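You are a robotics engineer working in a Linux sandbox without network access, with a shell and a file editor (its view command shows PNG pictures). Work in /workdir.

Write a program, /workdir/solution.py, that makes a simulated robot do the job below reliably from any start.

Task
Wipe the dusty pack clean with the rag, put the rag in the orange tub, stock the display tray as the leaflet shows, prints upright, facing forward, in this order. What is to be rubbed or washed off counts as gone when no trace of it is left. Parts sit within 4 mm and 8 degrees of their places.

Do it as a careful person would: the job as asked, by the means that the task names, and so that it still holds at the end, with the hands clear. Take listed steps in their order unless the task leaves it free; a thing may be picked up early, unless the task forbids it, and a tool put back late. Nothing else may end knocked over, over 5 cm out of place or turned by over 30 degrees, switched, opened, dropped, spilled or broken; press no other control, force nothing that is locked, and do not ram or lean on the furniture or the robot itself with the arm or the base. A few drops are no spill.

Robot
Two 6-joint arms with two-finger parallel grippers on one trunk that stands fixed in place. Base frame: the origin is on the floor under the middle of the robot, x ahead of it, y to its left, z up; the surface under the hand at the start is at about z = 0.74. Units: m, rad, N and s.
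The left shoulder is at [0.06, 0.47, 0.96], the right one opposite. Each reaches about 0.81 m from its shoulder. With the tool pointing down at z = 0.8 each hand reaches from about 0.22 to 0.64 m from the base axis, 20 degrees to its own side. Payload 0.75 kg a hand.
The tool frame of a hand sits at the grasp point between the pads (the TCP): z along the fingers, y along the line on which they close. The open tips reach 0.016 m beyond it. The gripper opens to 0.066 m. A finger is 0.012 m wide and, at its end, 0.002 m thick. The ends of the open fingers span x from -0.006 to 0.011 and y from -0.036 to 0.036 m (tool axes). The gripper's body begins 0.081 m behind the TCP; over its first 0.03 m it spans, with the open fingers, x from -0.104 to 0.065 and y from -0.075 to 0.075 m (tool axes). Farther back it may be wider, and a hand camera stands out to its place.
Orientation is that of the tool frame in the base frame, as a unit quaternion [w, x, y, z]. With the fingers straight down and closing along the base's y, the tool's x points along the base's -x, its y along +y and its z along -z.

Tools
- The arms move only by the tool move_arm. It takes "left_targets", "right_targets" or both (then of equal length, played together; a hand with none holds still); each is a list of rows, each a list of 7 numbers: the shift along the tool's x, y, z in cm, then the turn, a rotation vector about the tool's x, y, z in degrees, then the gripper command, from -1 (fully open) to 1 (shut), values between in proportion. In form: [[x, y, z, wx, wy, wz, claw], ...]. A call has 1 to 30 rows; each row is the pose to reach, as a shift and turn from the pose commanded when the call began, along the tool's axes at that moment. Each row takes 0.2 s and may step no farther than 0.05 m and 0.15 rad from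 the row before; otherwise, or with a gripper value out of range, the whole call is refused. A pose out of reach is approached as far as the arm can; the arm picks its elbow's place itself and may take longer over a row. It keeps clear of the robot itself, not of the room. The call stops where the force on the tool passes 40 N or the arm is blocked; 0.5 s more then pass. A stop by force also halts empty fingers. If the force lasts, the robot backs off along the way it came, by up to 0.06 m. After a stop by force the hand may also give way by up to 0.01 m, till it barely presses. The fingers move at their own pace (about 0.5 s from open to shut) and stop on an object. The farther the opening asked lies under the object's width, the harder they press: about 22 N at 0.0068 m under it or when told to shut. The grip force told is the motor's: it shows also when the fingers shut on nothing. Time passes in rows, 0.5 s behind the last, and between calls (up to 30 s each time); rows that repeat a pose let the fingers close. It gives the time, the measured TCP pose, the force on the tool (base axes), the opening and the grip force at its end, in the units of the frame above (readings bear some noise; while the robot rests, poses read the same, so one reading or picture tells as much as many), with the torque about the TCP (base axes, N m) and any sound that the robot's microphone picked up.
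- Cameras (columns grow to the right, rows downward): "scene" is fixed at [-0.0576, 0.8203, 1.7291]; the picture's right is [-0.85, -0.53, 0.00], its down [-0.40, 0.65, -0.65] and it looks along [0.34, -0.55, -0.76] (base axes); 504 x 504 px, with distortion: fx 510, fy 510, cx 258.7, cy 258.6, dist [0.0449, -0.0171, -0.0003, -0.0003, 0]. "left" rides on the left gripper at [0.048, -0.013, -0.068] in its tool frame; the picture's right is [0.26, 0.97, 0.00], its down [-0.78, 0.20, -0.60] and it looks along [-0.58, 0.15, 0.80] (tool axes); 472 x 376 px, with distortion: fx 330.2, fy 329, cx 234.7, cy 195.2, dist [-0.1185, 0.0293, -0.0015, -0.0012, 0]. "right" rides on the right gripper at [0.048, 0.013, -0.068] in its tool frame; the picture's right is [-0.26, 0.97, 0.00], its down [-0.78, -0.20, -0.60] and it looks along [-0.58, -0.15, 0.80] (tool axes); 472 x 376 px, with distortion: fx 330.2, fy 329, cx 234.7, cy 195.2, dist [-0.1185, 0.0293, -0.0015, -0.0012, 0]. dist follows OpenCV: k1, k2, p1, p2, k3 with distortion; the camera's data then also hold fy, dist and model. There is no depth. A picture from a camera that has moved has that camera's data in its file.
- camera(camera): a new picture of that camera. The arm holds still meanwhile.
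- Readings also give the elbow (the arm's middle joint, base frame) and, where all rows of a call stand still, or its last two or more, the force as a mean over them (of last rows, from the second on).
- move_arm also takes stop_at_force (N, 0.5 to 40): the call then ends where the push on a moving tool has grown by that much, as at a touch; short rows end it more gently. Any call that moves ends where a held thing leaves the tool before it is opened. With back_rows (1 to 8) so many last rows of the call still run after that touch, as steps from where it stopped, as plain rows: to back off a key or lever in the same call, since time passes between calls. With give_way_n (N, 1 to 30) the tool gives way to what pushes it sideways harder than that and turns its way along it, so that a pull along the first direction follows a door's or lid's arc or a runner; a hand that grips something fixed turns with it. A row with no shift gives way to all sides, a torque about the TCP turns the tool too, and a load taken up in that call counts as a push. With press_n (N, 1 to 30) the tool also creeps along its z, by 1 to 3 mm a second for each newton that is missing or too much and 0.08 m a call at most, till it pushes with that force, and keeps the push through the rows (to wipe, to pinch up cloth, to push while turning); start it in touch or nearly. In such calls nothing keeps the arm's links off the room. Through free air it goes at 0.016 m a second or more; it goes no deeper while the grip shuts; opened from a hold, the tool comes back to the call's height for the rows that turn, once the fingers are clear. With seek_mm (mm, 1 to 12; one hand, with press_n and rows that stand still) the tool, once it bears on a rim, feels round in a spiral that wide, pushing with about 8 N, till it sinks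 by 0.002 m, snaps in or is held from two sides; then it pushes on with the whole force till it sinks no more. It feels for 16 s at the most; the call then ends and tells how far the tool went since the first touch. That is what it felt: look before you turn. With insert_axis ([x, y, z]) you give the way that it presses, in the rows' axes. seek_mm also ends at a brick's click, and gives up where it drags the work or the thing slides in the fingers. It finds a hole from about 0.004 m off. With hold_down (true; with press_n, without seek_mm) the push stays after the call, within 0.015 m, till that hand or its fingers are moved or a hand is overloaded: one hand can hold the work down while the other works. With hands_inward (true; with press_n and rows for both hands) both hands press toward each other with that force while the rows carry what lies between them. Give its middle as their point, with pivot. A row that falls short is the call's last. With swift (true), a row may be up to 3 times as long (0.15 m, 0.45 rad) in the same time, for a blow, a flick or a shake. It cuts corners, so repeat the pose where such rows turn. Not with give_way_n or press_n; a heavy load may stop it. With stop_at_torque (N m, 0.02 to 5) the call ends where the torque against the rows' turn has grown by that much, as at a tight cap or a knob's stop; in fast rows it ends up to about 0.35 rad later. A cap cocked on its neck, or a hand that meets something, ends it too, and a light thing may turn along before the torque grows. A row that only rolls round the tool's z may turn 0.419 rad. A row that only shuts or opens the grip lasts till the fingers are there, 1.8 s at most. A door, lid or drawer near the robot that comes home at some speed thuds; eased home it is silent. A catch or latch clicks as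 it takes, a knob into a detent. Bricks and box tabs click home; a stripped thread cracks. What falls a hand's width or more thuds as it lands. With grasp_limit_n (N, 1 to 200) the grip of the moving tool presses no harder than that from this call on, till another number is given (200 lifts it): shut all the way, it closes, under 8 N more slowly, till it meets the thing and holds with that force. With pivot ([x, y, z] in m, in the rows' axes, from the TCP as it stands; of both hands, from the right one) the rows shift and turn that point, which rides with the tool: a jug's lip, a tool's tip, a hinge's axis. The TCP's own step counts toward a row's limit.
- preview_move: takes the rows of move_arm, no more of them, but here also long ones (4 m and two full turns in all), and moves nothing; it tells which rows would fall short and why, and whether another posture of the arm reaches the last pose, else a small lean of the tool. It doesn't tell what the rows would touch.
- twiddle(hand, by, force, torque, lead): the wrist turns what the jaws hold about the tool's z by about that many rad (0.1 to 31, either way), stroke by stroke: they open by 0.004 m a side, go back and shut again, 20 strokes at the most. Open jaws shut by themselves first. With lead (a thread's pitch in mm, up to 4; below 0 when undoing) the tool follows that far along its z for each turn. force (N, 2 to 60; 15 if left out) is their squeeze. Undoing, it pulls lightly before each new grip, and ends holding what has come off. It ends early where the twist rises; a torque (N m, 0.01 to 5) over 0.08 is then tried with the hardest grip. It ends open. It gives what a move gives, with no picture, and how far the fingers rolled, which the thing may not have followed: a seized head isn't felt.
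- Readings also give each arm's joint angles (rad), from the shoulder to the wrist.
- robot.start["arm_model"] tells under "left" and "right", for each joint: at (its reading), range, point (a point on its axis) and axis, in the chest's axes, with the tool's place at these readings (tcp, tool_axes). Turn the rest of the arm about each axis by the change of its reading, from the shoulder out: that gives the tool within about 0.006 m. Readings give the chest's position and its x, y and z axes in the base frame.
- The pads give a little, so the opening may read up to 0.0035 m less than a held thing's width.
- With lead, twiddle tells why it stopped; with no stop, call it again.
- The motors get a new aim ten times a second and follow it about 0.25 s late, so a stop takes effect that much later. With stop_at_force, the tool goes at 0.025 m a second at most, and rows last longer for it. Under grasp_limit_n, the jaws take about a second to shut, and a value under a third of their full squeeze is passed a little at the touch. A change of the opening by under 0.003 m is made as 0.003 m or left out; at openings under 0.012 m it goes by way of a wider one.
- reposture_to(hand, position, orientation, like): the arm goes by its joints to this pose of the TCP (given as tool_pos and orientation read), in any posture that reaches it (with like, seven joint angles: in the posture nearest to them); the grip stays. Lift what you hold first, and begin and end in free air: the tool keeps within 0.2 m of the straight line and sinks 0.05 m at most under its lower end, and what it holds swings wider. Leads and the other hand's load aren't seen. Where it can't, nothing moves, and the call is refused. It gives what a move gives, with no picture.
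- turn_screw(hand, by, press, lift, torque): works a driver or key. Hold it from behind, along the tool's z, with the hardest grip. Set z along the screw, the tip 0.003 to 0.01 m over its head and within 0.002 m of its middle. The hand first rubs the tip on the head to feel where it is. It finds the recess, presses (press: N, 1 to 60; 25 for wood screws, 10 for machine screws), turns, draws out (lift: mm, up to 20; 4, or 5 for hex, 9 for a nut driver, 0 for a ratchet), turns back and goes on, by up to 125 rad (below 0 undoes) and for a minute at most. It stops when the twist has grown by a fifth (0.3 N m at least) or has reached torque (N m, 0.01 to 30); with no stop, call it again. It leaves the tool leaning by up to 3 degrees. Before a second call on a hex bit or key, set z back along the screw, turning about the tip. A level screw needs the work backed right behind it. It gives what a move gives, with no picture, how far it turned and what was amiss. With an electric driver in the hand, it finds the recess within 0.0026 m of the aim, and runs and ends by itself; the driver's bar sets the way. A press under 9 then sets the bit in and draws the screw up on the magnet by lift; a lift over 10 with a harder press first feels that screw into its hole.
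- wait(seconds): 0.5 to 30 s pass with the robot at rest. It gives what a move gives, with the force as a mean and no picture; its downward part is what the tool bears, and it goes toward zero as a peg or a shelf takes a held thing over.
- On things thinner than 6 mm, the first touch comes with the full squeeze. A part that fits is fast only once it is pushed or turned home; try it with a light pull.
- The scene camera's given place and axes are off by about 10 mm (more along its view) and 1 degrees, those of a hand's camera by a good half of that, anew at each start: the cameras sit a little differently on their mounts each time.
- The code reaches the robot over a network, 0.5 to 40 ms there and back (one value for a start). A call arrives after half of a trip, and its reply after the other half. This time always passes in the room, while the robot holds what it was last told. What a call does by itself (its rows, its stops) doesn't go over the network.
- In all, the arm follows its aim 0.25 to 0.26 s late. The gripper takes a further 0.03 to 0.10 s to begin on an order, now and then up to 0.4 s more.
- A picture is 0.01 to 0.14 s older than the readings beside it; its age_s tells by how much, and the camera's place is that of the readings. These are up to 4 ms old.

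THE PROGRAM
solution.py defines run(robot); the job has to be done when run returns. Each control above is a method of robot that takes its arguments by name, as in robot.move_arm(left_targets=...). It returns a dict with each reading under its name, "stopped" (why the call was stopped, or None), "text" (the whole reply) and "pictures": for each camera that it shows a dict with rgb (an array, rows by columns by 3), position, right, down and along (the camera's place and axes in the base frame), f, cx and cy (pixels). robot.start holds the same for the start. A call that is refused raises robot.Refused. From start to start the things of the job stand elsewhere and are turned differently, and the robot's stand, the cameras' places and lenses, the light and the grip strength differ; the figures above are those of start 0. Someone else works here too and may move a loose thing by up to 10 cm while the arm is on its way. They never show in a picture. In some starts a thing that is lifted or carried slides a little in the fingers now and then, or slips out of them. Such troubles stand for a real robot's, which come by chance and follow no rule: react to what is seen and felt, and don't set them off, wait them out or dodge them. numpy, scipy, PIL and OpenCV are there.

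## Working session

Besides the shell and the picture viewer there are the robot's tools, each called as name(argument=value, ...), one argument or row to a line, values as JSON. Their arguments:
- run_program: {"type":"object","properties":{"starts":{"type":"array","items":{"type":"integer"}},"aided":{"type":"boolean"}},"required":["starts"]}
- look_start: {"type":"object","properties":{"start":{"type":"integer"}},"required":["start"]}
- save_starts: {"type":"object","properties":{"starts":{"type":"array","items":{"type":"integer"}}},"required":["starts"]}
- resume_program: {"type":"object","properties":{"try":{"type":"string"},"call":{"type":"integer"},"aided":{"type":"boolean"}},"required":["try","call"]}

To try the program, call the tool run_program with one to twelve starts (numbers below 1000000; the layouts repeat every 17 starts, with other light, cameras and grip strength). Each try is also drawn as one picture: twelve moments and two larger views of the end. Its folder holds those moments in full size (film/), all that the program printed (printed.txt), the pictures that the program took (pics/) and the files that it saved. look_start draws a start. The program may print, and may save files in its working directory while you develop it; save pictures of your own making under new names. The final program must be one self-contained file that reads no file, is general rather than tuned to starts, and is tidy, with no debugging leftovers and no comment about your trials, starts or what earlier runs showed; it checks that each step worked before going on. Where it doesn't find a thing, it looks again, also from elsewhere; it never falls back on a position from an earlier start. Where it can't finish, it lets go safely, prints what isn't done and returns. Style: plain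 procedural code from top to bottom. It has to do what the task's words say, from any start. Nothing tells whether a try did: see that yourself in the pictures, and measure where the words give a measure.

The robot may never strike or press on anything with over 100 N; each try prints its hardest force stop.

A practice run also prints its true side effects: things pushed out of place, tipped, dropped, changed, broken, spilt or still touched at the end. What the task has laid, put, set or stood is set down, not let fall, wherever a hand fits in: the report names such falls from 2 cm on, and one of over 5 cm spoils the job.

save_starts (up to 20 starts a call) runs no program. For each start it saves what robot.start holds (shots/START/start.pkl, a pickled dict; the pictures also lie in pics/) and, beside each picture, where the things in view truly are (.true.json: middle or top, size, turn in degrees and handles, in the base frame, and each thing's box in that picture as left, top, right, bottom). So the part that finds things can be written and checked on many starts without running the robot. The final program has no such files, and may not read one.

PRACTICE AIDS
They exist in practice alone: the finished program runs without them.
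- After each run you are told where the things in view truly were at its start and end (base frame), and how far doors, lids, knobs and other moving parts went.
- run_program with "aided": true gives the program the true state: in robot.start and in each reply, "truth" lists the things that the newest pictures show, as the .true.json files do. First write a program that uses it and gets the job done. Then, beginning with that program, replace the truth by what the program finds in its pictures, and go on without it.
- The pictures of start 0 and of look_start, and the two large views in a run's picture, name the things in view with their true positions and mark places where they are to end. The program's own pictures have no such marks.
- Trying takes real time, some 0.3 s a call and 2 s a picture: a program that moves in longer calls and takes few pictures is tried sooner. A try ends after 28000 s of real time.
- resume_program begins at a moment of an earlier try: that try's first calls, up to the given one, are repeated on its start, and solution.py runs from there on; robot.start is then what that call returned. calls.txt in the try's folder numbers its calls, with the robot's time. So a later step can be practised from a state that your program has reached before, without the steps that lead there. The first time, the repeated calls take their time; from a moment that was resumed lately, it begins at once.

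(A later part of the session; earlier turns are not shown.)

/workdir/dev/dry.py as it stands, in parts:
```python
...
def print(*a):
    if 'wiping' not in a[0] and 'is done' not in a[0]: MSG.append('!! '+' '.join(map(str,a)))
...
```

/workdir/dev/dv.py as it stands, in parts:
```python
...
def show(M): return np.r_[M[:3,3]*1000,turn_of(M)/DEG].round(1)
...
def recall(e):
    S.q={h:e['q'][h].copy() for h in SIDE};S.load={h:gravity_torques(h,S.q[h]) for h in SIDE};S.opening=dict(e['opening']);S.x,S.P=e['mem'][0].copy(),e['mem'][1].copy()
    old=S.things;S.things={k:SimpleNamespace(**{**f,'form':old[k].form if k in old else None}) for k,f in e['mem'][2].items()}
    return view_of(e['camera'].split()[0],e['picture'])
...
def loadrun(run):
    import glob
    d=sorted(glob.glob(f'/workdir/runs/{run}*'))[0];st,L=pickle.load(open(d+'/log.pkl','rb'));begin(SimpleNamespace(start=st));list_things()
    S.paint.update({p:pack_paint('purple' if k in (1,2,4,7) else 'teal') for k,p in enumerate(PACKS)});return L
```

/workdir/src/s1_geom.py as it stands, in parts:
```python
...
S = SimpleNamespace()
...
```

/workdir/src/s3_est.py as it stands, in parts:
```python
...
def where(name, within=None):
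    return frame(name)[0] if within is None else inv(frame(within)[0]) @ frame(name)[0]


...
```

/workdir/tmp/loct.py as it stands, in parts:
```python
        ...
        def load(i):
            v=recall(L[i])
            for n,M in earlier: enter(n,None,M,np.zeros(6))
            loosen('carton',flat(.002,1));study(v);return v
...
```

View /workdir/tmp/a.png

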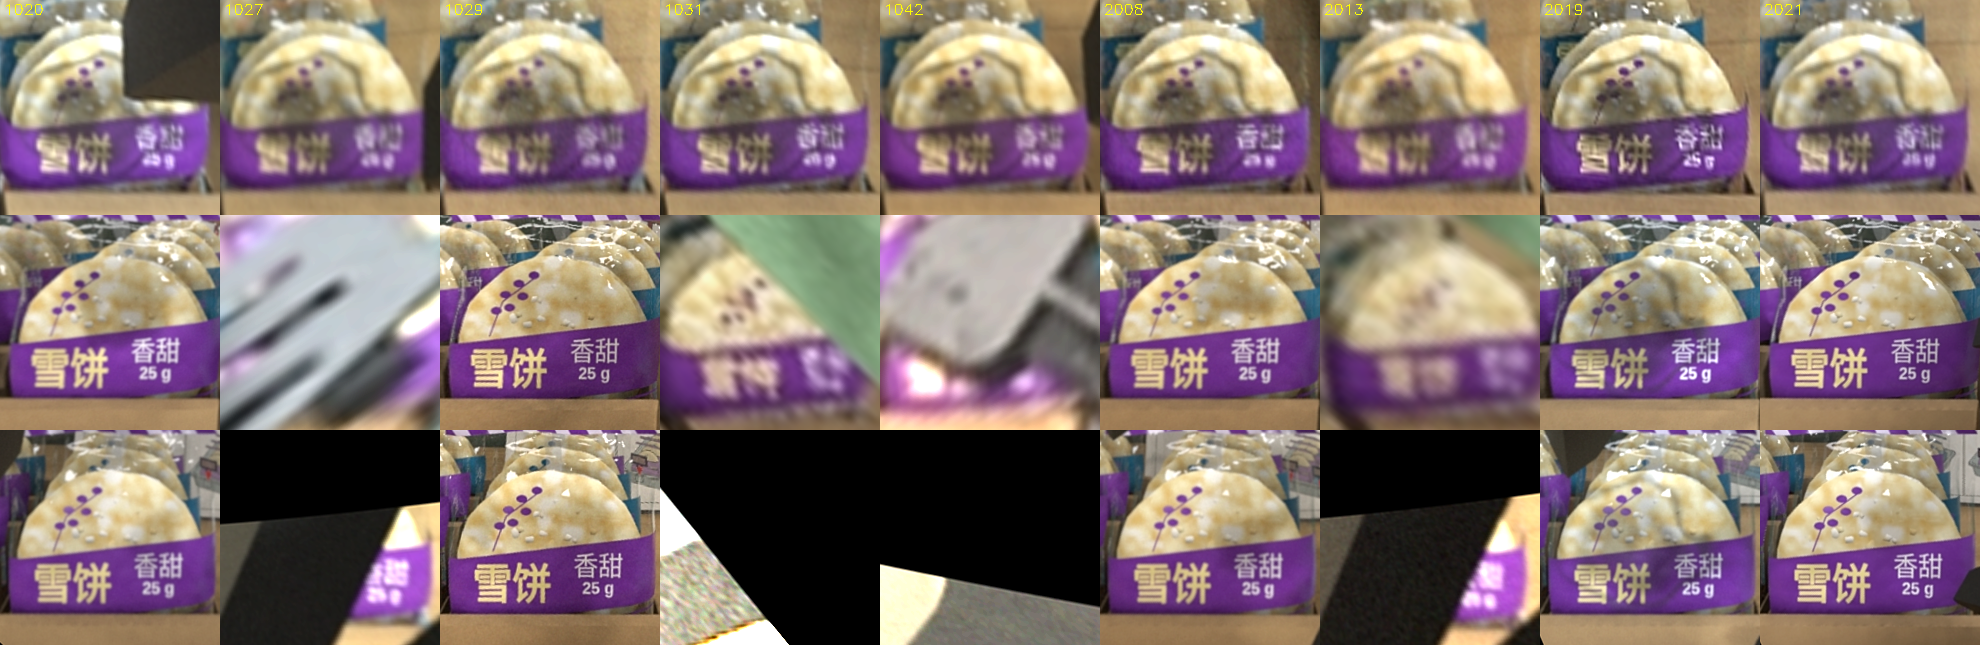

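```bash
cd /workdir && sed -n 22,135p src/s3_est.py
```

```text
    return np.r_[np.broadcast_to(shifts, 3), np.broadcast_to(degrees, 3) * DEG]


def flat(distance, degrees):
    return spread_of((distance, distance, 0), (0, 0, degrees))


def frame(name):
    """Pose of a frame, and how it twists in the room with each state of the filter."""
    if name is None:
        return np.eye(4), np.zeros((6, len(S.x)))
    thing = S.things[name]
    M, J = frame(thing.parent)
    if thing.arm:
        flex = S.things[thing.arm + " flex"].at
        tool, points, axes = chain(thing.arm, S.q[thing.arm] + joint_errors(thing.arm, S.load[thing.arm]))
        axes = axes @ M[:3, :3].T
        J[:, thing.at] = np.vstack([np.cross(apply(M, points), axes).T, axes.T])
        J[:, flex] = J[:, thing.at] * S.load[thing.arm]
        return M @ tool, J
    M = M @ thing.pose @ nudge(S.x[thing.at])
    J[:, thing.at] = adjoint(M)
    return M, J


def where(name, within=None):
    return frame(name)[0] if within is None else inv(frame(within)[0]) @ frame(name)[0]


def joint_errors(hand, load):
    return S.x[S.things[hand + " joints"].at] + S.x[S.things[hand + " flex"].at] * load


def doubt(name, within):
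    """Spread of a thing's pose against another frame, in the thing's own axes."""
    M, J = frame(name)
    J = adjoint(inv(M)) @ (J - frame(within)[1])
    return np.sqrt(np.maximum(np.diag(J @ S.P @ J.T), 0))


def hand_to(name, parent, spread):
    """From now on the thing rides with another frame."""
    (M, J), (N, K), thing = frame(name), frame(parent), S.things[name]
    F = np.eye(len(S.x))
    F[thing.at] = adjoint(inv(M)) @ (J - K)
    S.P = F @ S.P @ F.T
    thing.parent, thing.pose, S.x[thing.at] = parent, inv(N) @ M, 0
    loosen(name, spread)


def rides_with(name, root):
    return name is not None and (name == root or rides_with(S.things[name].parent, root))


def family(root):
    return [name for name, thing in S.things.items() if thing.form and thing.known and rides_with(name, root)]


def note_arm(hand, tool):
    """Take in where the motors say the tool is; part of its error fades as the arm moves."""
    q = solve(hand, tool, S.q[hand])
    if q is not None:
        at, keep = S.things[hand].at, np.exp(-abs(q - S.q[hand]).sum() / 1.0)
        S.x[at] *= keep
        S.P[at, :] *= keep
        S.P[:, at] *= keep
        loosen(hand, spread_of(0.0004, 0.1) * np.sqrt(1 - keep ** 2))
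        S.q[hand], S.load[hand] = q, gravity_torques(hand, q)


def note_reply(reply):
    S.reply = reply
    for hand in SIDE:
        note_arm(hand, read_tool(reply, hand))
        S.opening[hand] = reply[hand + "_opening"]
        for side in (-1, 1):
            S.things[f"{hand} finger {side}"].pose = shift(y=side * S.opening[hand] / 2)


def read_tool(reply, hand):
    return pose(reply[hand + "_tool_pos"], from_quaternion(reply[hand + "_orientation"]))


def read_camera(picture):
    u, _, v = np.linalg.svd(np.array([picture["right"], picture["down"], picture["along"]]).T)
    return pose(picture["position"], u @ v)


def begin(robot):
    start = robot.start
    S.robot, S.things, S.x, S.P = robot, {}, np.zeros(0), np.zeros((0, 0))
    S.cast = dict.fromkeys(("scene", *SIDE), (0, 0))
    S.q, S.load, S.opening, S.wide, S.mount, S.floor = {}, {}, {}, {}, {}, TABLE
    S.rag_held, S.dust, S.home, S.paint, S.tumbled, S.tried = False, None, {}, {}, set(), []
    S.goal, S.aim, S.heading, S.trim, S.grip, S.adrift = {}, {}, {}, {}, dict.fromkeys(SIDE, 0.066), set()
    enter("stand", None, np.eye(4), np.zeros(6), stand_shape())
    enter("scene camera", None, read_camera(start["pictures"]["scene"]), spread_of((0.01, 0.01, 0.02), 1))
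    for hand in SIDE:
        S.q[hand] = np.delete(start[hand + "_joint angles"], 2)
        S.mount[hand] = inv(read_tool(start, hand)) @ read_camera(start["pictures"][hand])
        enter(hand + " base", None, np.eye(4), spread_of(0.005, 0.25))
        enter(hand + " flex", None, np.eye(4), np.array([0, 1.5, 1.5, 5, 5, 0]) / 1000)
        enter(hand + " joints", hand + " base", np.eye(4), np.array([1, 1, 1, 3, 3, 3]) * DEG)
        S.things[hand + " joints"].arm = hand
        enter(hand, hand + " joints", np.eye(4), spread_of(0.0004, 0.1))
        enter(hand + " camera", hand, S.mount[hand], spread_of((0.004, 0.004, 0.008), 0.5))
        for side in (-1, 1):
            enter(f"{hand} finger {side}", hand, np.eye(4), np.zeros(6), shape("black", *finger_parts(side), step=2))
    note_reply(start)


# ---------------------------------------------------------------- pictures

BLOOM = 0.35  # pixels by which all edges of a thing may seem to lie too far out or in
```

```bash
cd /workdir && cat src/s4_motion.py src/s7_wipe.py
```

```text
# ---------------------------------------------------------------- room for the arms

def skin(x0, x1, y0, y1, z0, z1, gap=14):
    """Points on a box given in mm."""
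    axes = [np.linspace(a, b, int(np.ceil((b - a) / gap)) + 1) for a, b in ((x0, x1), (y0, y1), (z0, z1))]
    grid = np.stack(np.meshgrid(*axes), -1).reshape(-1, 3)
    return grid[((grid == (x0, y0, z0)) | (grid == (x1, y1, z1))).any(1)] / 1000


BODY = {hand: np.vstack([skin(-20, 20, -75, 75, -112, -81), skin(-106, -50, -23, 23, -150, -108),
                         skin(30, 64, -13 * side - 12, -13 * side + 12, -88, -64),
                         skin(-32, 32, -28, 28, -215, -81, 20)]) for hand, side in SIDE.items()}
FINGER = np.array([(x, y, z) for z in (16, 8, 0, -10, -22, -36, -50, -66, -80) for t in [min(16 - z, 80) / 46]
                   for x in (-1.5 - 16 * t, 3.5 - 3 * t, 8.6 + 9.3 * t) for y in (4.3 * t, 1.6 + 20 * t)]) / 1000


def true_tool(hand, q):
    M = chain(hand, q + joint_errors(hand, gravity_torques(hand, q)))[0]
    return where(hand + " base") @ M @ nudge(S.x[S.things[hand].at])


def angles_for(hand, M, near=None):
    """Motor angles that truly bring the tool to M, or None."""
    q = solve(hand, inv(where(hand + " base")) @ M @ inv(nudge(S.x[S.things[hand].at])), near)
    if q is not None:
        q = q - joint_errors(hand, gravity_torques(hand, q))
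        if (q > LOWEST + 0.04).all() and (q < HIGHEST - 0.02).all() and 0.42 < q[2] < 2.85 and q[4] > 0.12:
            return q
    return None


def hand_points(hand, opening, load=True):
    """Points, in the tool's frame, on the hand and on what it holds."""
    points = [BODY[hand]] + [(FINGER + (0, opening / 2, 0)) * (1, side, 1) for side in (-1, 1)]
    for name in family(hand) if load else []:
        if name not in fingers(hand):
            points.append(apply(where(name, hand), S.things[name].form.skin))
    return np.vstack(points)


def obstacles(hand, skip=(), arms=True):
    """What stands in this hand's way: the things it does not hold, and the other arm."""
    things = [(inv(where(name)), S.things[name].form) for name in family_of_all()
              if name not in (*skip, *fingers(OTHER[hand])) and not rides_with(name, hand)]
    return things, arm_points(OTHER[hand], S.q[OTHER[hand]], S.opening[OTHER[hand]]) if arms else None


def arm_points(hand, q, opening):
    """Points on a hand, and points along the middle of its arm's links."""
    joints = chain(hand, q)[1]
    return (apply(true_tool(hand, q), hand_points(hand, opening, False)),
            np.vstack([np.linspace(joints[0], joints[2], 9), np.linspace(joints[2], joints[4], 11)]))


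def clearance(hand, q, points, around, close=0.0):
    """The least distance of the hand and forearm from the table and the obstacles.

    The ends of the fingers may come closer than the rest by that much."""
    things, other = around
    joints = chain(hand, q)[1]
    X = np.vstack([apply(true_tool(hand, q), points), np.linspace(joints[2], joints[4], 11)])
    thick = np.r_[-close * (points[:, 2] > -0.04), np.full(11, 0.04)]
    least = min((X[:, 2] - thick).min() - S.floor, cdist(X[:-11], np.linspace(joints[0], joints[2], 7)).min() - 0.05)
    for into, form in things:
        local = apply(into, X)
        near = norm(local - form.middle, axis=1) - thick < form.radius + min(least, 0.04)
        if near.any():
            gaps = (form.solid[..., :3] @ local[near].T + form.solid[..., 3:]).max(1).min(0)
            least = min(least, (gaps - thick[near]).min())
    if other:
        least = min(least, (cdist(X, other[1]).min(1) - thick).min() - 0.04)
        if norm(X.mean(0) - other[0].mean(0)) < 0.5:
            least = min(least, (cdist(X, other[0]).min(1) - thick).min() - 0.003)
    return least


# ---------------------------------------------------------------- moving

SAG = np.array([0, 2.7, 3, 14, 11, 0]) / 1000
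FRICTION = np.array([5, 3, 2.5, 2.3, 1.8, 5]) / 1000
LOADED_FRICTION = np.array([0, 1.2, 1.3, 0, 0, 0]) / 1000


def aim_for(hand, q):
    """The angles to command so that the soft joints come to rest at q."""
    load = gravity_torques(hand, q)
    return q - SAG * load + S.heading[hand] * (FRICTION + LOADED_FRICTION * abs(load)) + S.trim[hand]


def take_control(hand):
    """Command the pose the hand is in, so that the command is known."""
    S.goal[hand], S.heading[hand], S.trim[hand] = S.q[hand].copy(), np.zeros(6), np.zeros(6)
    aim = aim_for(hand, S.q[hand])
    S.aim[hand] = chain(hand, aim)[0]
    try:
        note_reply(S.robot.reposture_to(hand=hand, position=S.aim[hand][:3, 3].tolist(),
                                        orientation=to_quaternion(S.aim[hand]), like=np.insert(aim, 2, 0).tolist()))
        S.adrift.discard(hand)
    except S.robot.Refused:
        S.adrift.add(hand)


def send(hand, aims, grips=None, **options):
    """Play tool poses as rows, cut to the size and number that a call takes."""
    rows, last = [], S.aim[hand]
    for aim, opening in zip(aims, grips or [S.grip[hand]] * len(aims)):
        d = nudge_of(inv(last) @ aim)
        count = int(max(norm(d[:3]) / 0.048, norm(d[3:]) / 0.14)) + 1
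        rows += [(last @ nudge(d * (k + 1) / count), opening) for k in range(count)]
        last = aim
    while rows:
        targets = []
        while rows and len(targets) < 30:
            d = nudge_of(inv(S.aim[hand]) @ rows[0][0])
            if norm(d[3:]) > 2.8:
                break
            last, S.grip[hand] = rows.pop(0)
            targets.append([*(d[:3] * 100).tolist(), *(d[3:] / DEG).tolist(), 1 - S.grip[hand] / 0.033])
        reply = S.robot.move_arm(**{hand + "_targets": targets}, **options)
        S.aim[hand] = last
        note_reply(reply)
        if reply["stopped"] or "out of reach" in reply["text"]:
            take_control(hand)
            if "left the tool" in reply["text"]:
                raise Dropped(hand)
            raise Trouble(f"the {hand} arm stopped: {reply['stopped'] or 'out of reach'}")
    if hand in S.adrift:
        take_control(hand)


def follow(hand, path, opening=None):
    """Run through motor angles, one set a row."""
    aims = []
    for q in path:
        step = q - S.goal[hand]
        S.heading[hand] = np.clip(S.heading[hand] + step / 0.0015, -1, 1)
        S.trim[hand] *= np.exp(-abs(step).sum() / 0.3)
        S.goal[hand] = q
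        aims.append(chain(hand, aim_for(hand, q))[0])
    send(hand, aims, None if opening is None else [opening] * len(aims))


def set_grip(hand, opening):
    send(hand, [S.aim[hand]] * 2, [opening] * 2)


def pinch(hand, force):
    """Shut the fingers with at most that force; gives the opening they stop at."""
    S.wide[hand] = S.grip[hand]
    send(hand, [S.aim[hand]] * 2, [0] * 2, grasp_limit_n=force)
    return S.opening[hand]


def line(hand, goal, speed, start=None):
    """Motor angles along a straight line of the tool, or None where it leaves the reach."""
    q = S.goal[hand] if start is None else start
    A = true_tool(hand, q)
    d = nudge_of(inv(A) @ goal)
    count = int(max(norm(d[:3]), 0.25 * norm(d[3:])) / (0.2 * speed)) + 1
    path = [q]
    for k in range(count):
        M = A @ nudge(d * (k + 1) / count)
        inward = unit(SHOULDER[hand] - apply(M, (0, 0, -HAND)))
        for short in (0, 0.001, 0.002, 0.004, 0.007):
            q = angles_for(hand, pose(short * inward) @ M, path[-1])
            if q is not None:
                break
        if q is None or abs(q - path[-1]).max() > 0.5:
            return None
        path.append(q)
    return path[1:]


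def glide(hand, goals, speed=0.06, opening=None):
    """Move the tool in straight lines through true poses."""
    path = [S.goal[hand]]
    for goal in goals:
        part = line(hand, goal, speed, path[-1])
        if part is None:
            raise Trouble(f"the {hand} arm cannot reach that far")
        path += part
    follow(hand, path[1:], opening)


def settle(hand, goal, point=(0, 0, 0), within=0.0012, tries=4):
    """Correct the joints until a point that rides with the tool is where the goal puts it."""
    for k in range(tries + 1):
        miss = norm(apply(where(hand), point) - apply(goal, point))
        q = angles_for(hand, goal, S.goal[hand])
        if miss < within or k == tries or q is None:
            return miss
        error = q - S.q[hand]
        reverse = (error * S.heading[hand] < 0) & (abs(error) > 0.002)
        S.heading[hand] = np.where(reverse, np.sign(error), S.heading[hand])
        S.trim[hand] += np.clip(np.where(reverse, 0.3, 0.7) * (S.goal[hand] - S.q[hand]), -0.015, 0.015)
        S.goal[hand] = q
        send(hand, [chain(hand, aim_for(hand, q))[0]])


def swing(corners):
    """Motor angles along straight lines in joint space, gentle at the ends of each."""
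    path = []
    for a, b in zip(corners, corners[1:]):
        count = int(max(abs(b - a)[:3].max() / 0.055, abs(b - a)[3:].sum() / 0.12)) + 1
        path += [a + (b - a) * (k + 1) / count for k in range(count)]
    return path


def route(hand, q, opening=None, margin=0.02, detours=0):
    """A clear way to these motor angles: straight, over the things, or by one of so many random detours."""
    start = S.goal[hand]
    points = hand_points(hand, max(S.opening[hand], opening or 0))
    around = obstacles(hand)
    ends = [clearance(hand, end, points, around) - 0.002 for end in (start, q)]
    up, fold = np.array([0, -1, 0, 0, 1, 0]), np.array([0, -1, 0.8, 0, 0.2, 0])
    rises = [up * 0, up * 0.1, up * 0.2, fold * 0.3, up * 0.35, fold * 0.3 + up * 0.2, up * 0.5, fold * 0.6 + up * 0.3]
    swerves = RANDOM.normal(size=(detours, 2, 6)) * np.linspace(0.1, 0.5, detours)[:, None, None] + fold * 0.15
    for rise in rises + list(swerves):
        lifted = np.clip(np.array([start, q]) + rise, LOWEST + (0.1, 0.1, 0.45, 0.1, 2, 0.1), HIGHEST - 0.1)
        path = swing([start, *lifted, q] if rise.any() else [start, q])
        for step in path:
            need = min(margin, ends[0] + 0.04 * abs(step - start).max(), ends[1] + 0.04 * abs(step - q).max())
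            if clearance(hand, step, points, around) < need:
                break
        else:
            return path
    return None


def travel(hand, M, opening=None):
    q = angles_for(hand, M)
    for margin, detours in ((0.02, 0), (0.012, 0), (0.015, 150), (0.005, 150)) if q is not None else ():
        path = route(hand, q, opening, margin, detours)
        if path:
            return follow(hand, path, opening)
    raise Trouble(f"no clear way for the {hand} arm")


def resting(hand):
    return shift(0.33, 0.47 * SIDE[hand], 1.06) @ DOWN


def park(hand):
    if abs(where(hand) - resting(hand)).max() > 0.05:
        travel(hand, resting(hand))


def withdraw(hand):
    """Open an empty hand and take it out from among the things."""
    if S.grip[hand] == 0:
        set_grip(hand, S.wide[hand])
    if clearance(hand, S.goal[hand], hand_points(hand, S.opening[hand]), obstacles(hand)) < 0.02:
        follow(hand, line(hand, where(hand) @ shift(z=-0.05), 0.06) or line(hand, shift(z=0.04) @ where(hand), 0.06) or [])
    park(hand)


def slant(azimuth, dip):
    """The direction with that bearing, that many degrees below the level."""
    return np.array([np.cos(azimuth) * np.cos(dip * DEG), np.sin(azimuth) * np.cos(dip * DEG), -np.sin(dip * DEG)])


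def strain(q):
    """How awkward a posture is."""
    return (4 * max(0.9 - q[2], 0) + 2 * max(0.5 - q[4], 0) + 2 * max(q[4] - 1.9, 0)
            + max(abs(q[3]) - 1.0, 0) + 2 * max(abs(q[5]) - 2.4, 0))


def aim_camera(hand, target, distance, direction, opening=0.066):
    """Bring the hand's camera to see the target along that direction, clear of the fingers."""
    C = where(hand + " camera", hand)
    sight = C[:3, :3] @ unit(np.array([0, -0.2 if opening > 0.05 else -0.33, 1]))
    axis = np.cross(sight, direction)
    level = turn(unit(axis) * np.arctan2(norm(axis), sight @ direction))
    choices = []
    for roll in np.arange(0, 360, 15) * DEG:
        R = turn(direction * roll) @ level
        q = angles_for(hand, pose(target - distance * direction - R @ C[:3, 3], R))
        if q is not None:
            choices.append((strain(q) + 0.25 * abs(q - S.goal[hand]).sum() + 2 * R[2, 2], tuple(q)))
    points, around = hand_points(hand, opening), obstacles(hand)
    for _, q in sorted(choices)[:8]:
        if clearance(hand, np.array(q), points, around) > 0.025:
            path = route(hand, np.array(q), opening)
            if path:
                follow(hand, path + path[-1:], opening if opening > 0.05 else None)
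                return True
    return False



# ---------------------------------------------------------------- the rag

DUSTY = "pack 4"


def green_patch(view, height=0.012):
    """The points at that height over the table that the rag covers in this view, and whether all of it shows."""
    X = np.stack([*np.mgrid[0.15:0.85:0.003, -0.3:0.62:0.003], np.full((234, 307), TABLE + height)], -1)
    uv = pixels(view, apply(inv(where(view.camera)), X))
    blind = ~in_picture(view, uv, 2) | (sample(view.colours["black"], uv) > 0.8)
    green = (sample(view.colours["green"], uv) > 0.5) & ~blind
    count, labels = cv2.connectedComponents(cv2.morphologyEx(np.uint8(green), cv2.MORPH_CLOSE, np.ones((5, 5))))
    sizes = [(labels == k).sum() * 0.003 ** 2 for k in range(count)]
    fitting = [k for k in range(1, count) if 0.001 < sizes[k] < 0.03]
    if not fitting:
        return None, False
    patch = labels == max(fitting, key=sizes.__getitem__)
    return X[patch], (blind & (cv2.dilate(np.uint8(patch), np.ones((5, 5))) > 0)).sum() < 12


def find_rag(hint=None):
    """Gives the rag's middle and the bearing of its long side."""
    for hint in [hint, *SWEEP["left"]]:
        points = green_patch(snap("scene"))[0] if hint is None else np.array([[*hint[:2], TABLE]])
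        for farther in (1.0, 1.15, 1.4):
            if points is not None:
                points, whole = green_patch(look("left", "rag", 0, 80, farther, points.mean(0)))
                if whole or (points is not None and farther > 1.3):
                    long_side = np.linalg.eigh(np.cov(points[:, :2].T))[1][:, -1]
                    return points.mean(0), np.arctan2(long_side[1], long_side[0])
    raise Trouble("the rag is nowhere to be seen")


def take_rag():
    middle, bearing = find_rag()
    turns = (0, 180, 20, -20, 160, 200, 45, -45, 135, 225, 90, 270)
    grasps = [(2 * abs(np.sin(turned * DEG)), rz(turned * DEG) @ grasp((0, 0, 0.004))) for turned in turns]
    spot = on_table(*middle[:2], bearing - np.pi / 2)
    M = spot @ choose("left", "rag", grasps, [spot @ shift(z=0.012), spot @ shift(z=0.16)], 0.05)
    travel("left", shift(z=0.07) @ M, 0.05)
    for height in (0.03, 0.012):
        points = green_patch(snap("left"))[0]
        if points is None or (norm(points[:, :2] - middle[:2], axis=1) < 0.02).sum() < 50:
            raise Trouble("the rag has been moved")
        glide("left", [shift(z=height) @ M])
    settle("left", shift(z=0.012) @ M, within=0.002, tries=2)
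    glide("left", [M], 0.03)
    pinch("left", 200)
    S.rag_held = True
    glide("left", [shift(z=0.17) @ M])
    note("rag lifted")
    if S.opening["left"] < 0.001:
        raise Dropped("left")


def face_of(view, pack):
    """The brightness of a pack's upper front as seen square on, against its mean."""
    z, x = np.mgrid[0.036:-0.008:-0.0005, -0.03:0.03:0.0005]
    X = np.stack([x, np.full(x.shape, -0.007), z], -1)
    face = sample(view.rgb, pixels(view, apply(where(pack, view.camera), X))).mean(2)
    logs = np.log(cv2.GaussianBlur(face, (0, 0), 6) + 10)
    return logs - logs.mean()


def watch_dust():
    """Station the right camera where it sees the dusty pack past the wiping hand."""
    M = where(DUSTY)
    for aside, dip, distance in ((60, 26, 0.32), (65, 20, 0.34), (70, 25, 0.36)):
        if aim_camera("right", apply(M, (0, 0, 0.02)), distance, slant(yaw_of(M) + (90 + aside) * DEG, dip)):
            return
    raise Trouble("the dusty pack cannot be watched")


def see_dust():
    loosen("carton", flat(0.003, 1.2))
    view = snap("right")
    confirm(view, "carton", 0.02, 9)
    return face_of(view, DUSTY)


def rubbing(x, z, gap):
    """The tool pose with the fingertips that far off a spot of the pack's bulging front."""
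    sunk = 0.25 * max(abs(x) - 0.02, 0) + 0.25 * max(z - 0.03, 0)
    return grasp((x, sunk - 0.009 - gap, z), 0, 65)


def strokes(across):
    xs, zs = np.linspace(-0.03, 0.03, 7), np.linspace(0.042, -0.005, 6)
    if across:
        return [(x, z) for k, z in enumerate(zs) for x in xs[::(-1) ** k * 2]]
    return [(x, z) for k, x in enumerate(xs) for z in zs[[0, 2, 5]][::(-1) ** k]]


def wipe():
    """Rub a little deeper each time, until the pack has had several firm passes and its face changes no more."""
    if not S.rag_held:
        park("right")
        take_rag()
    aside, gap, firm = rubbing(-0.03, 0.04, 0.06), 0.014, 0
    travel("left", shift(z=0.1) @ where(DUSTY) @ aside)
    watch_dust()
    before = see_dust()
    S.dust = before if S.dust is None else S.dust
    for passes in range(9):
        stood = where(DUSTY)
        glide("left", [stood @ aside], 0.1)
        if not passes:
            settle("left", stood @ aside, TIP, 0.0015, 2)
        glide("left", [stood @ rubbing(x, z, gap) for x, z in strokes(passes % 2 == 0)] + [stood @ aside])
        glide("left", [shift(z=0.1) @ stood @ aside], 0.15)
        after = see_dust()
        gave = max((inv(stood) @ where(DUSTY))[1, 3], 0)
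        change, cleared = (np.percentile(after - earlier, 95) for earlier in (before, S.dust))
        note("wiped", gap, f"{change:.3f} {cleared:.3f}", gave)
        firm += gave > 0.002 or gap < 0.0055 or firm > 0
        if firm >= 4 and change < 0.35 * cleared:
            return
        before, gap = after, max(gap + gave - (0.002 if firm else 0.0035), 0.001)
    print("The wiping shows no clear end in the pictures.")


def rag_in_tub():
    view = look("left", "tub", 0, 85)
    confirm(view, "tub")
    points = green_patch(view, 0.03)[0]
    share = 0 if points is None else (abs(apply(inv(where("tub")), points)[:, :2]).max(1) < 0.08).mean()
    note("rag in tub", str(share))
    return share > 0.97


def put_rag_away():
    """Lay the rag into the tub, drawing it along the diagonal so that it does not heap up against a wall."""
    if not S.rag_held:
        if rag_in_tub():
            return
        take_rag()
    view = snap("scene")
    if not lock_on(view, "tub", ["tub"], 30):
        acquire(view, "tub")
    spots = [where("tub") @ shift(along, along, z) for along, z in ((-0.015, 0.17), (-0.015, 0.09), (0.02, 0.022))]
    turns = [rz(k * np.pi / 4) @ grasp((0, 0, 0)) for k in range(8)]
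    G = choose("left", "rag", [(norm(turn_of(inv(where("left")) @ spots[0] @ G)), G) for G in turns], spots, 0.04)
    travel("left", spots[0] @ G)
    glide("left", [spot @ G for spot in spots[1:]])
    set_grip("left", 0.04)
    S.rag_held = False
    glide("left", [shift(z=0.13) @ spots[-1] @ G], 0.1)
    if not rag_in_tub():
        raise Trouble("the rag is not in the tub")
```

```bash
cd /workdir && grep -v lock runs/027_start2019/notes.txt | cut -c1-200 | head -60; echo; cat runs/027_start2019/printed.txt | cut -c1-300| head -20; cat tmp/raw.py; cat tmp/ov.py; cat dev/load.py; cat dev/hook.py dev/dv.py
```

```text
[22s r27 n8 c16] front blue rack 25 1.00 0.78 0.17 | op 65.9 65.9
[30s r35 n12 c23] front purple rack -25 1.00 0.74 0.19 | op 65.9 65.9
[96s r116 n29 c57] purple {'0': -2.0, '1': 2.0, '2': 2.0, '3': -1.99, '4': 2.0, '5': -2.0, '6': -2.0, '7': 2.0} | op 65.9 65.9
[111s r182 n33 c68] rag lifted | op 11.2 65.9
[134s r433 n35 c76] wiped 14.0 0.097 0.097 14.0 | op 10.3 65.9
[150s r593 n36 c81] wiped 26.0 0.153 0.183 0 | op 10.1 65.9
[164s r736 n37 c86] wiped 24.0 0.042 0.184 9.1 | op 10.1 65.9
[179s r892 n38 c91] wiped 31.1 0.031 0.170 0.2 | op 10.1 65.9
[193s r1005 n40 c98] rag in tub 1.0 | op 65.9 65.9
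[193s r1005 n40 c98] idle | op 65.9 65.9
[193s r1013 n40 c99] idle | op 65.9 65.9
[193s r1022 n40 c100] idle | op 65.9 65.9
[224s r1033 n42 c105] final pa? ra? pa? pa? pa? ti? ra? pa? pa? pa? pa? ti? si? | op 65.9 65.9
[224s r1033 n42 c105] end cpu 21 | op 65.9 65.9

pa? ra? pa? pa? pa? ti? ra? pa? pa? pa? pa? ti? si?
exec(open('/workdir/dev/load.py').read())
L=loadrun(sys.argv[1]);cols,sc=int(sys.argv[2]),float(sys.argv[3]);ims=[]
for i in eval(sys.argv[4]):
    if i>=len(L): continue
    im=L[i]['picture']['rgb'][:,:,::-1]
    if L[i]['camera'][0]!='s': im=im[::-1,::-1]
    ims.append(label(cv2.resize(np.ascontiguousarray(im),None,fx=sc,fy=sc,interpolation=cv2.INTER_AREA if sc<1 else cv2.INTER_CUBIC),f"{i%len(L)} {L[i]['camera'][0]} {L[i]['tag'][:22]}"))
sheet(ims,'tmp/a.png',cols)
exec(open('/workdir/dev/load.py').read())
L=loadrun(sys.argv[1]);cols,sc=int(sys.argv[2]),float(sys.argv[3]);sel=eval(sys.argv[4]) if len(sys.argv)>4 else range(len(L));ims=[]
for i in sel:
    if i>=len(L): continue
    v=recall(L[i]);im=overlay(v,[n for n in family_of_all() if S.things[n].form.outlined and n!='leaflet'],max(sc,1))
    if sc<1: im=cv2.resize(im,None,fx=sc,fy=sc,interpolation=cv2.INTER_AREA)
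    ims.append(label(im[:int(376*sc),:int(472*sc)].copy(),f"{i%len(L)} {v.camera[0]} {L[i]['tag'][:22]}"))
sheet(ims,'tmp/a.png',cols)
import glob
for _f in sorted(glob.glob('/workdir/src/s[1-9]*.py'))+['/workdir/dev/dv.py']: exec(compile(open(_f).read(),_f,'exec'))
if os.path.exists('/workdir/tmp/a.png'): os.remove('/workdir/tmp/a.png')

# dev: log every picture, dump at exit
_snap=snap
def snap(camera):
    v=_snap(camera)
    if LOG: LOG[-1]['after']=LOG[-1].get('after') or None
    keep(v,sys._getframe(1).f_code.co_name+'<'+sys._getframe(2).f_code.co_name);return v
_lock=lock_on
def lock_on(view,name,mem,least,spans=None):
    r=_lock(view,name,mem,least,spans)
    if LOG and LOG[-1]['picture'] is view.picture:
        LOG[-1].setdefault('locks',[]).append((name,round(r)))
        if r: LOG[-1]['mem']=remember()
    return r
TN={'tray':'display tray','blue rack':0,'purple rack':0,'tub':0,'sign':'red sign','blue ticket':'blue price ticket','purple ticket':'purple price ticket'}
def errors(tag=''):
    r=S.robot.camera(camera='scene');T=truths(r);out=[]
    for n,k in TN.items():
        if (k or n) in TRUE:
            M=where(n);t=TRUE[k or n];c=apply(M,(0,0,{'sign':.075}.get(n,.03)));out.append(f"{n[:8]} {((c[:2]-t.get('centre',t.get('top'))[:2])*1000).round()} {wrap(yaw_of(M)-t['yaw']*DEG)/DEG:.0f}")
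    P=np.array([t['centre'] for t in T if 'pack' in t['name']])
    if len(P): out.append('packs '+str([round(norm(P-where(p)[:3,3],axis=1).min()*1000) for p in PACKS]))
    print(tag,f"t={S.reply['t']:.0f} n={len(LOG)} cpu={time.process_time():.0f}",' | '.join(out))

NOTES=open('notes.txt','w');T0=time.time()
def note(tag,*a):
    print(f"[{S.reply['t']:.0f}s r{time.time()-T0:.0f} n{len(LOG)} c{getattr(S.robot,'n',0)}] {tag}",*[np.round(v*1000,1) if isinstance(v,float) else v for v in a],f"| op {S.opening['left']*1000:.1f} {S.opening['right']*1000:.1f}",file=NOTES,flush=True)
_print=print
def print(*a,**k):
    if 'file' not in k and hasattr(S,'reply'): note('!!',*map(str,a));_print(f'n{len(LOG)}',*a,**k)
    else: _print(*a,**k)
class Counted:
    def __init__(s,r): s.r=r;s.n=0;s.start=r.start;s.Refused=r.Refused
    def __getattr__(s,k):
        f=getattr(s.r,k)
        def g(**kw): s.n+=1;return f(**kw)
        return g
def checkpoint(tag):
    d={k:v for k,v in vars(S).items() if k!='robot'};pickle.dump((d,S.robot.n,S.robot.start),open(f'/workdir/tmp/ck_{tag}.pkl','wb'));print('CHECKPOINT',tag,S.robot.n)
def reload(tag,robot):
    d,n,st=pickle.load(open(f'/workdir/tmp/ck_{tag}.pkl','rb'));S.robot=Counted(robot);S.robot.n=n;S.robot.start=st
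    begin(S.robot);list_things();forms={k:t.form for k,t in S.things.items()};vars(S).update(d)
    for k,t in S.things.items(): t.form=forms[k]
# dev helpers (exec'd after the src files)
import pickle,sys,os,time
np.set_printoptions(precision=2,suppress=True,linewidth=170)
def overlay(view,names=None,sc=2,rot=True):
    im=cv2.resize(np.ascontiguousarray(view.picture['rgb'][:,:,::-1]),None,fx=sc,fy=sc,interpolation=cv2.INTER_CUBIC)
    for name in (names if names is not None else [n for n in family_of_all() if S.things[n].form.outlined and n!="leaflet"]):
        s=outline(view,name)
        if not len(s[0]): continue
        uv=pixels(view,apply(where(name,view.camera),s[0]));_,off,cl=find_edges(view,name,s,3)
        for a,o,c in zip(uv,off,cl):
            cv2.circle(im,tuple(np.round(((a+.5)*sc-.5)*8).astype(int).tolist()),8,(0,255,0) if c>0 and abs(o)<1.2 else (0,0,255),-1,cv2.LINE_AA,3)
    return im[::-1,::-1].copy() if rot and view.camera!='scene camera' else im
def sheet(ims,name,cols=3):
    H=max(i.shape[0] for i in ims);W=max(i.shape[1] for i in ims);M=np.zeros(((len(ims)+cols-1)//cols*H,cols*W,3),np.uint8)
    for k,im in enumerate(ims): M[k//cols*H:k//cols*H+im.shape[0],k%cols*W:k%cols*W+im.shape[1]]=im
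    cv2.imwrite(name,M)
def label(im,t): cv2.putText(im,str(t),(3,14),0,0.5,(0,255,255),1);return im
def show(M): return np.r_[M[:3,3]*1000,turn_of(M)/DEG].round(1)
LOG=[]
def keep(view,tag=''):
    LOG.append(dict(tag=tag,camera=view.camera,picture=view.picture,q={h:S.q[h].copy() for h in SIDE},opening=dict(S.opening),mem=remember(),reply=S.reply));return view
def dump(): 
    for e in LOG:
        for f in e['mem'][2].values(): f['form']=None
    pickle.dump((S.robot.start,LOG),open('log.pkl','wb'))
def recall(e):
    S.q={h:e['q'][h].copy() for h in SIDE};S.load={h:gravity_torques(h,S.q[h]) for h in SIDE};S.opening=dict(e['opening']);S.x,S.P=e['mem'][0].copy(),e['mem'][1].copy()
    old=S.things;S.things={k:SimpleNamespace(**{**f,'form':old[k].form if k in old else None}) for k,f in e['mem'][2].items()}
    return view_of(e['camera'].split()[0],e['picture'])
TRUE={}
def truths(r):
    for t in r.get('truth',[]): TRUE[t['name']]=t
    return r.get('truth',[])
def tpose(name): t=TRUE[name];return on_table(*t.get('centre',t.get('top'))[:2],t['yaw']*DEG)
def state(h): return f"t={S.reply['t']:.0f} op={S.opening[h]*1000:.1f} g={S.reply[h+'_grip_force']} F={S.reply[h+'_force']}"
def fitshape(obs,build,par,free,spans,prior=2.0,loose=(.003,1.5)):
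    """obs: list of (entry-like recall function giving view, name). per-observation pose is free."""
    from scipy.spatial import cKDTree
    D=[np.zeros(6) for _ in obs];p0=dict(par)
    for span in spans:
        names=free if span<=7 else [];N=6*len(obs)+len(names);H=np.zeros((N,N));g=np.zeros(N);rs=[];cache={}
        for a,(get,name,arg) in enumerate(obs):
            if arg not in cache:
                cache[arg]=(build(par,arg),[build({**par,k:par[k]+.01},arg) for k in names])
            form,alts=cache[arg]
            v=get();t=S.things[name];t.form=form;t.pose=t.pose@nudge(S.x[t.at])@nudge(D[a]);S.x[t.at]=0
            s=outline(v,name);W=1/spread_of(*loose)**2;sl=slice(6*a,6*a+6);H[sl,sl]+=np.diag(W);g[sl]-=W*D[a]
            if len(s[0])<4: continue
            n,off,cl=find_edges(v,name,s,span);M=where(name,v.camera);X=apply(M,s[0])
            slope=(np.c_[n,-(n*X[:,:2]).sum(1)/X[:,2]]*v.picture['f']/X[:,2:])@M[:3,:3]
            J=np.zeros((len(X),N));J[:,sl]=np.c_[slope,np.cross(s[0],slope)]
            for k,f in enumerate(alts):
                d,i=cKDTree(f.points).query(s[0]);J[:,6*len(obs)+k]=((f.points[i]-s[0])*slope).sum(1)/.01*(d<1e-4)
            no=max(.5,span/4);w=cl/no**2/(1+(off/no)**2);H+=J.T@(J*w[:,None]);g+=J.T@(w*off);rs.append(off[cl>0])
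        for k,nm in enumerate(names): H[6*len(obs)+k,6*len(obs)+k]+=1/prior**2;g[6*len(obs)+k]-=(par[nm]-p0[nm])/prior**2
        x=np.linalg.solve(H,g)
        for a in range(len(obs)): D[a]+=x[6*a:6*a+6]
        for k,nm in enumerate(names): par[nm]+=x[6*len(obs)+k]
    print('med',np.median(abs(np.concatenate(rs))).round(2),len(np.concatenate(rs)),{k:round(float(v),2) for k,v in par.items()})
    return D
def posed(obs,D,build,par):
    for (get,name,arg),d in zip(obs,D):
        v=get();t=S.things[name];t.form=build(par,arg);t.pose=t.pose@nudge(S.x[t.at])@nudge(d);S.x[t.at]=0;yield v,name
def ray(v,u,rot=False):
    p=v.picture;u=np.array(u,float)
    if rot: u=v.size-1-u
    K=np.array([[p['f'],0,p['cx']],[0,p['fy'],p['cy']],[0,0,1]]);n=cv2.undistortPoints(u[None,None],K,np.array(p['dist']))[0,0]
    C=where(v.camera);return C[:3,3],C[:3,:3]@np.r_[n,1]
def at_z(v,u,z,rot=False):
    e,r=ray(v,u,rot);return e+r*(z-e[2])/r[2]
def tri(rays):
    A=sum(np.eye(3)-np.outer(unit(r),unit(r)) for e,r in rays);return np.linalg.solve(A,sum((np.eye(3)-np.outer(unit(r),unit(r)))@e for e,r in rays))
def loadrun(run):
    import glob
    d=sorted(glob.glob(f'/workdir/runs/{run}*'))[0];st,L=pickle.load(open(d+'/log.pkl','rb'));begin(SimpleNamespace(start=st));list_things()
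    S.paint.update({p:pack_paint('purple' if k in (1,2,4,7) else 'teal') for k,p in enumerate(PACKS)});return L
```

```bash
cd /workdir && python3 tmp/ov.py 027_start2019 3 1.3 "[32,33,34,35,36,37]"; python3 - <<'E'
exec(open('/workdir/dev/load.py').read())
L=loadrun('027_start2019')
for i in range(27,len(L)):
    v=recall(L[i]);print(i,L[i]['tag'],L[i].get('locks'),show(where('carton')),[ (t['name'],t.get('centre',t.get('top')),t['yaw']) for t in L[i]['reply'].get('truth',[]) if 'carton' in t['name']])
print([ (t['name'],t.get('centre',t.get('top')),t['yaw']) for t in S.robot.start.get('truth',[]) if 'carton' in t['name'] or 'pack' in t['name']])
E
```

```text
27 look<sort_packs [('carton', 487)] [559.9 196.7 740.    0.    0.  -92.9] []
28 look<sort_packs [('carton', 480)] [560.  196.8 740.    0.    0.  -92.9] []
29 find_rag<take_rag None [560.  196.8 740.    0.    0.  -92.9] []
30 look<find_rag None [560.  196.8 740.    0.    0.  -92.9] []
31 take_rag<wipe None [560.  196.8 740.    0.    0.  -92.9] []
32 take_rag<wipe None [560.  196.8 740.    0.    0.  -92.9] []
33 see_dust<wipe [('carton', 353)] [562.8 197.2 740.    0.    0.  -93.3] []
34 see_dust<wipe [('carton', 0), ('carton', 367)] [575.1 191.7 740.    0.    0.  -90.7] []
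35 see_dust<wipe [('carton', 359)] [575.2 191.7 740.    0.    0.  -90.6] []
36 see_dust<wipe [('carton', 359)] [582.7 189.4 740.    0.    0.  -88.2] []
37 see_dust<wipe [('carton', 343)] [582.9 189.5 740.    0.    0.  -88.2] []
38 put_rag_away<attempt [('tub', 0), ('tub', 107)] [582.9 189.5 740.    0.    0.  -88.2] []
39 look<rag_in_tub [('tub', 0), ('tub', 137)] [582.8 189.1 740.    0.    0.  -88.1] []
40 draw_tray_near<attempt [('carton', 194)] [581.8 187.9 740.    0.    0.  -88. ] []
41 draw_tray_near<attempt [('carton', 208)] [581.7 188.1 740.    0.    0.  -88.1] []
[('dusty pack', [0.513, 0.148, 0.804], -93.0), ('new sweet cracker pack', [0.555, 0.246, 0.804], -93.0), ('new sweet cracker pack', [0.591, 0.244, 0.804], -93.0), ('new sweet cracker pack', [0.621, 0.142, 0.804], -93.0), ('new salted cracker pack', [0.519, 0.248, 0.804], -93.0), ('new salted cracker pack', [0.549, 0.146, 0.804], -93.0), ('new salted cracker pack', [0.585, 0.144, 0.804], -93.0), ('new salted cracker pack', [0.627, 0.242, 0.804], -93.0)]
```

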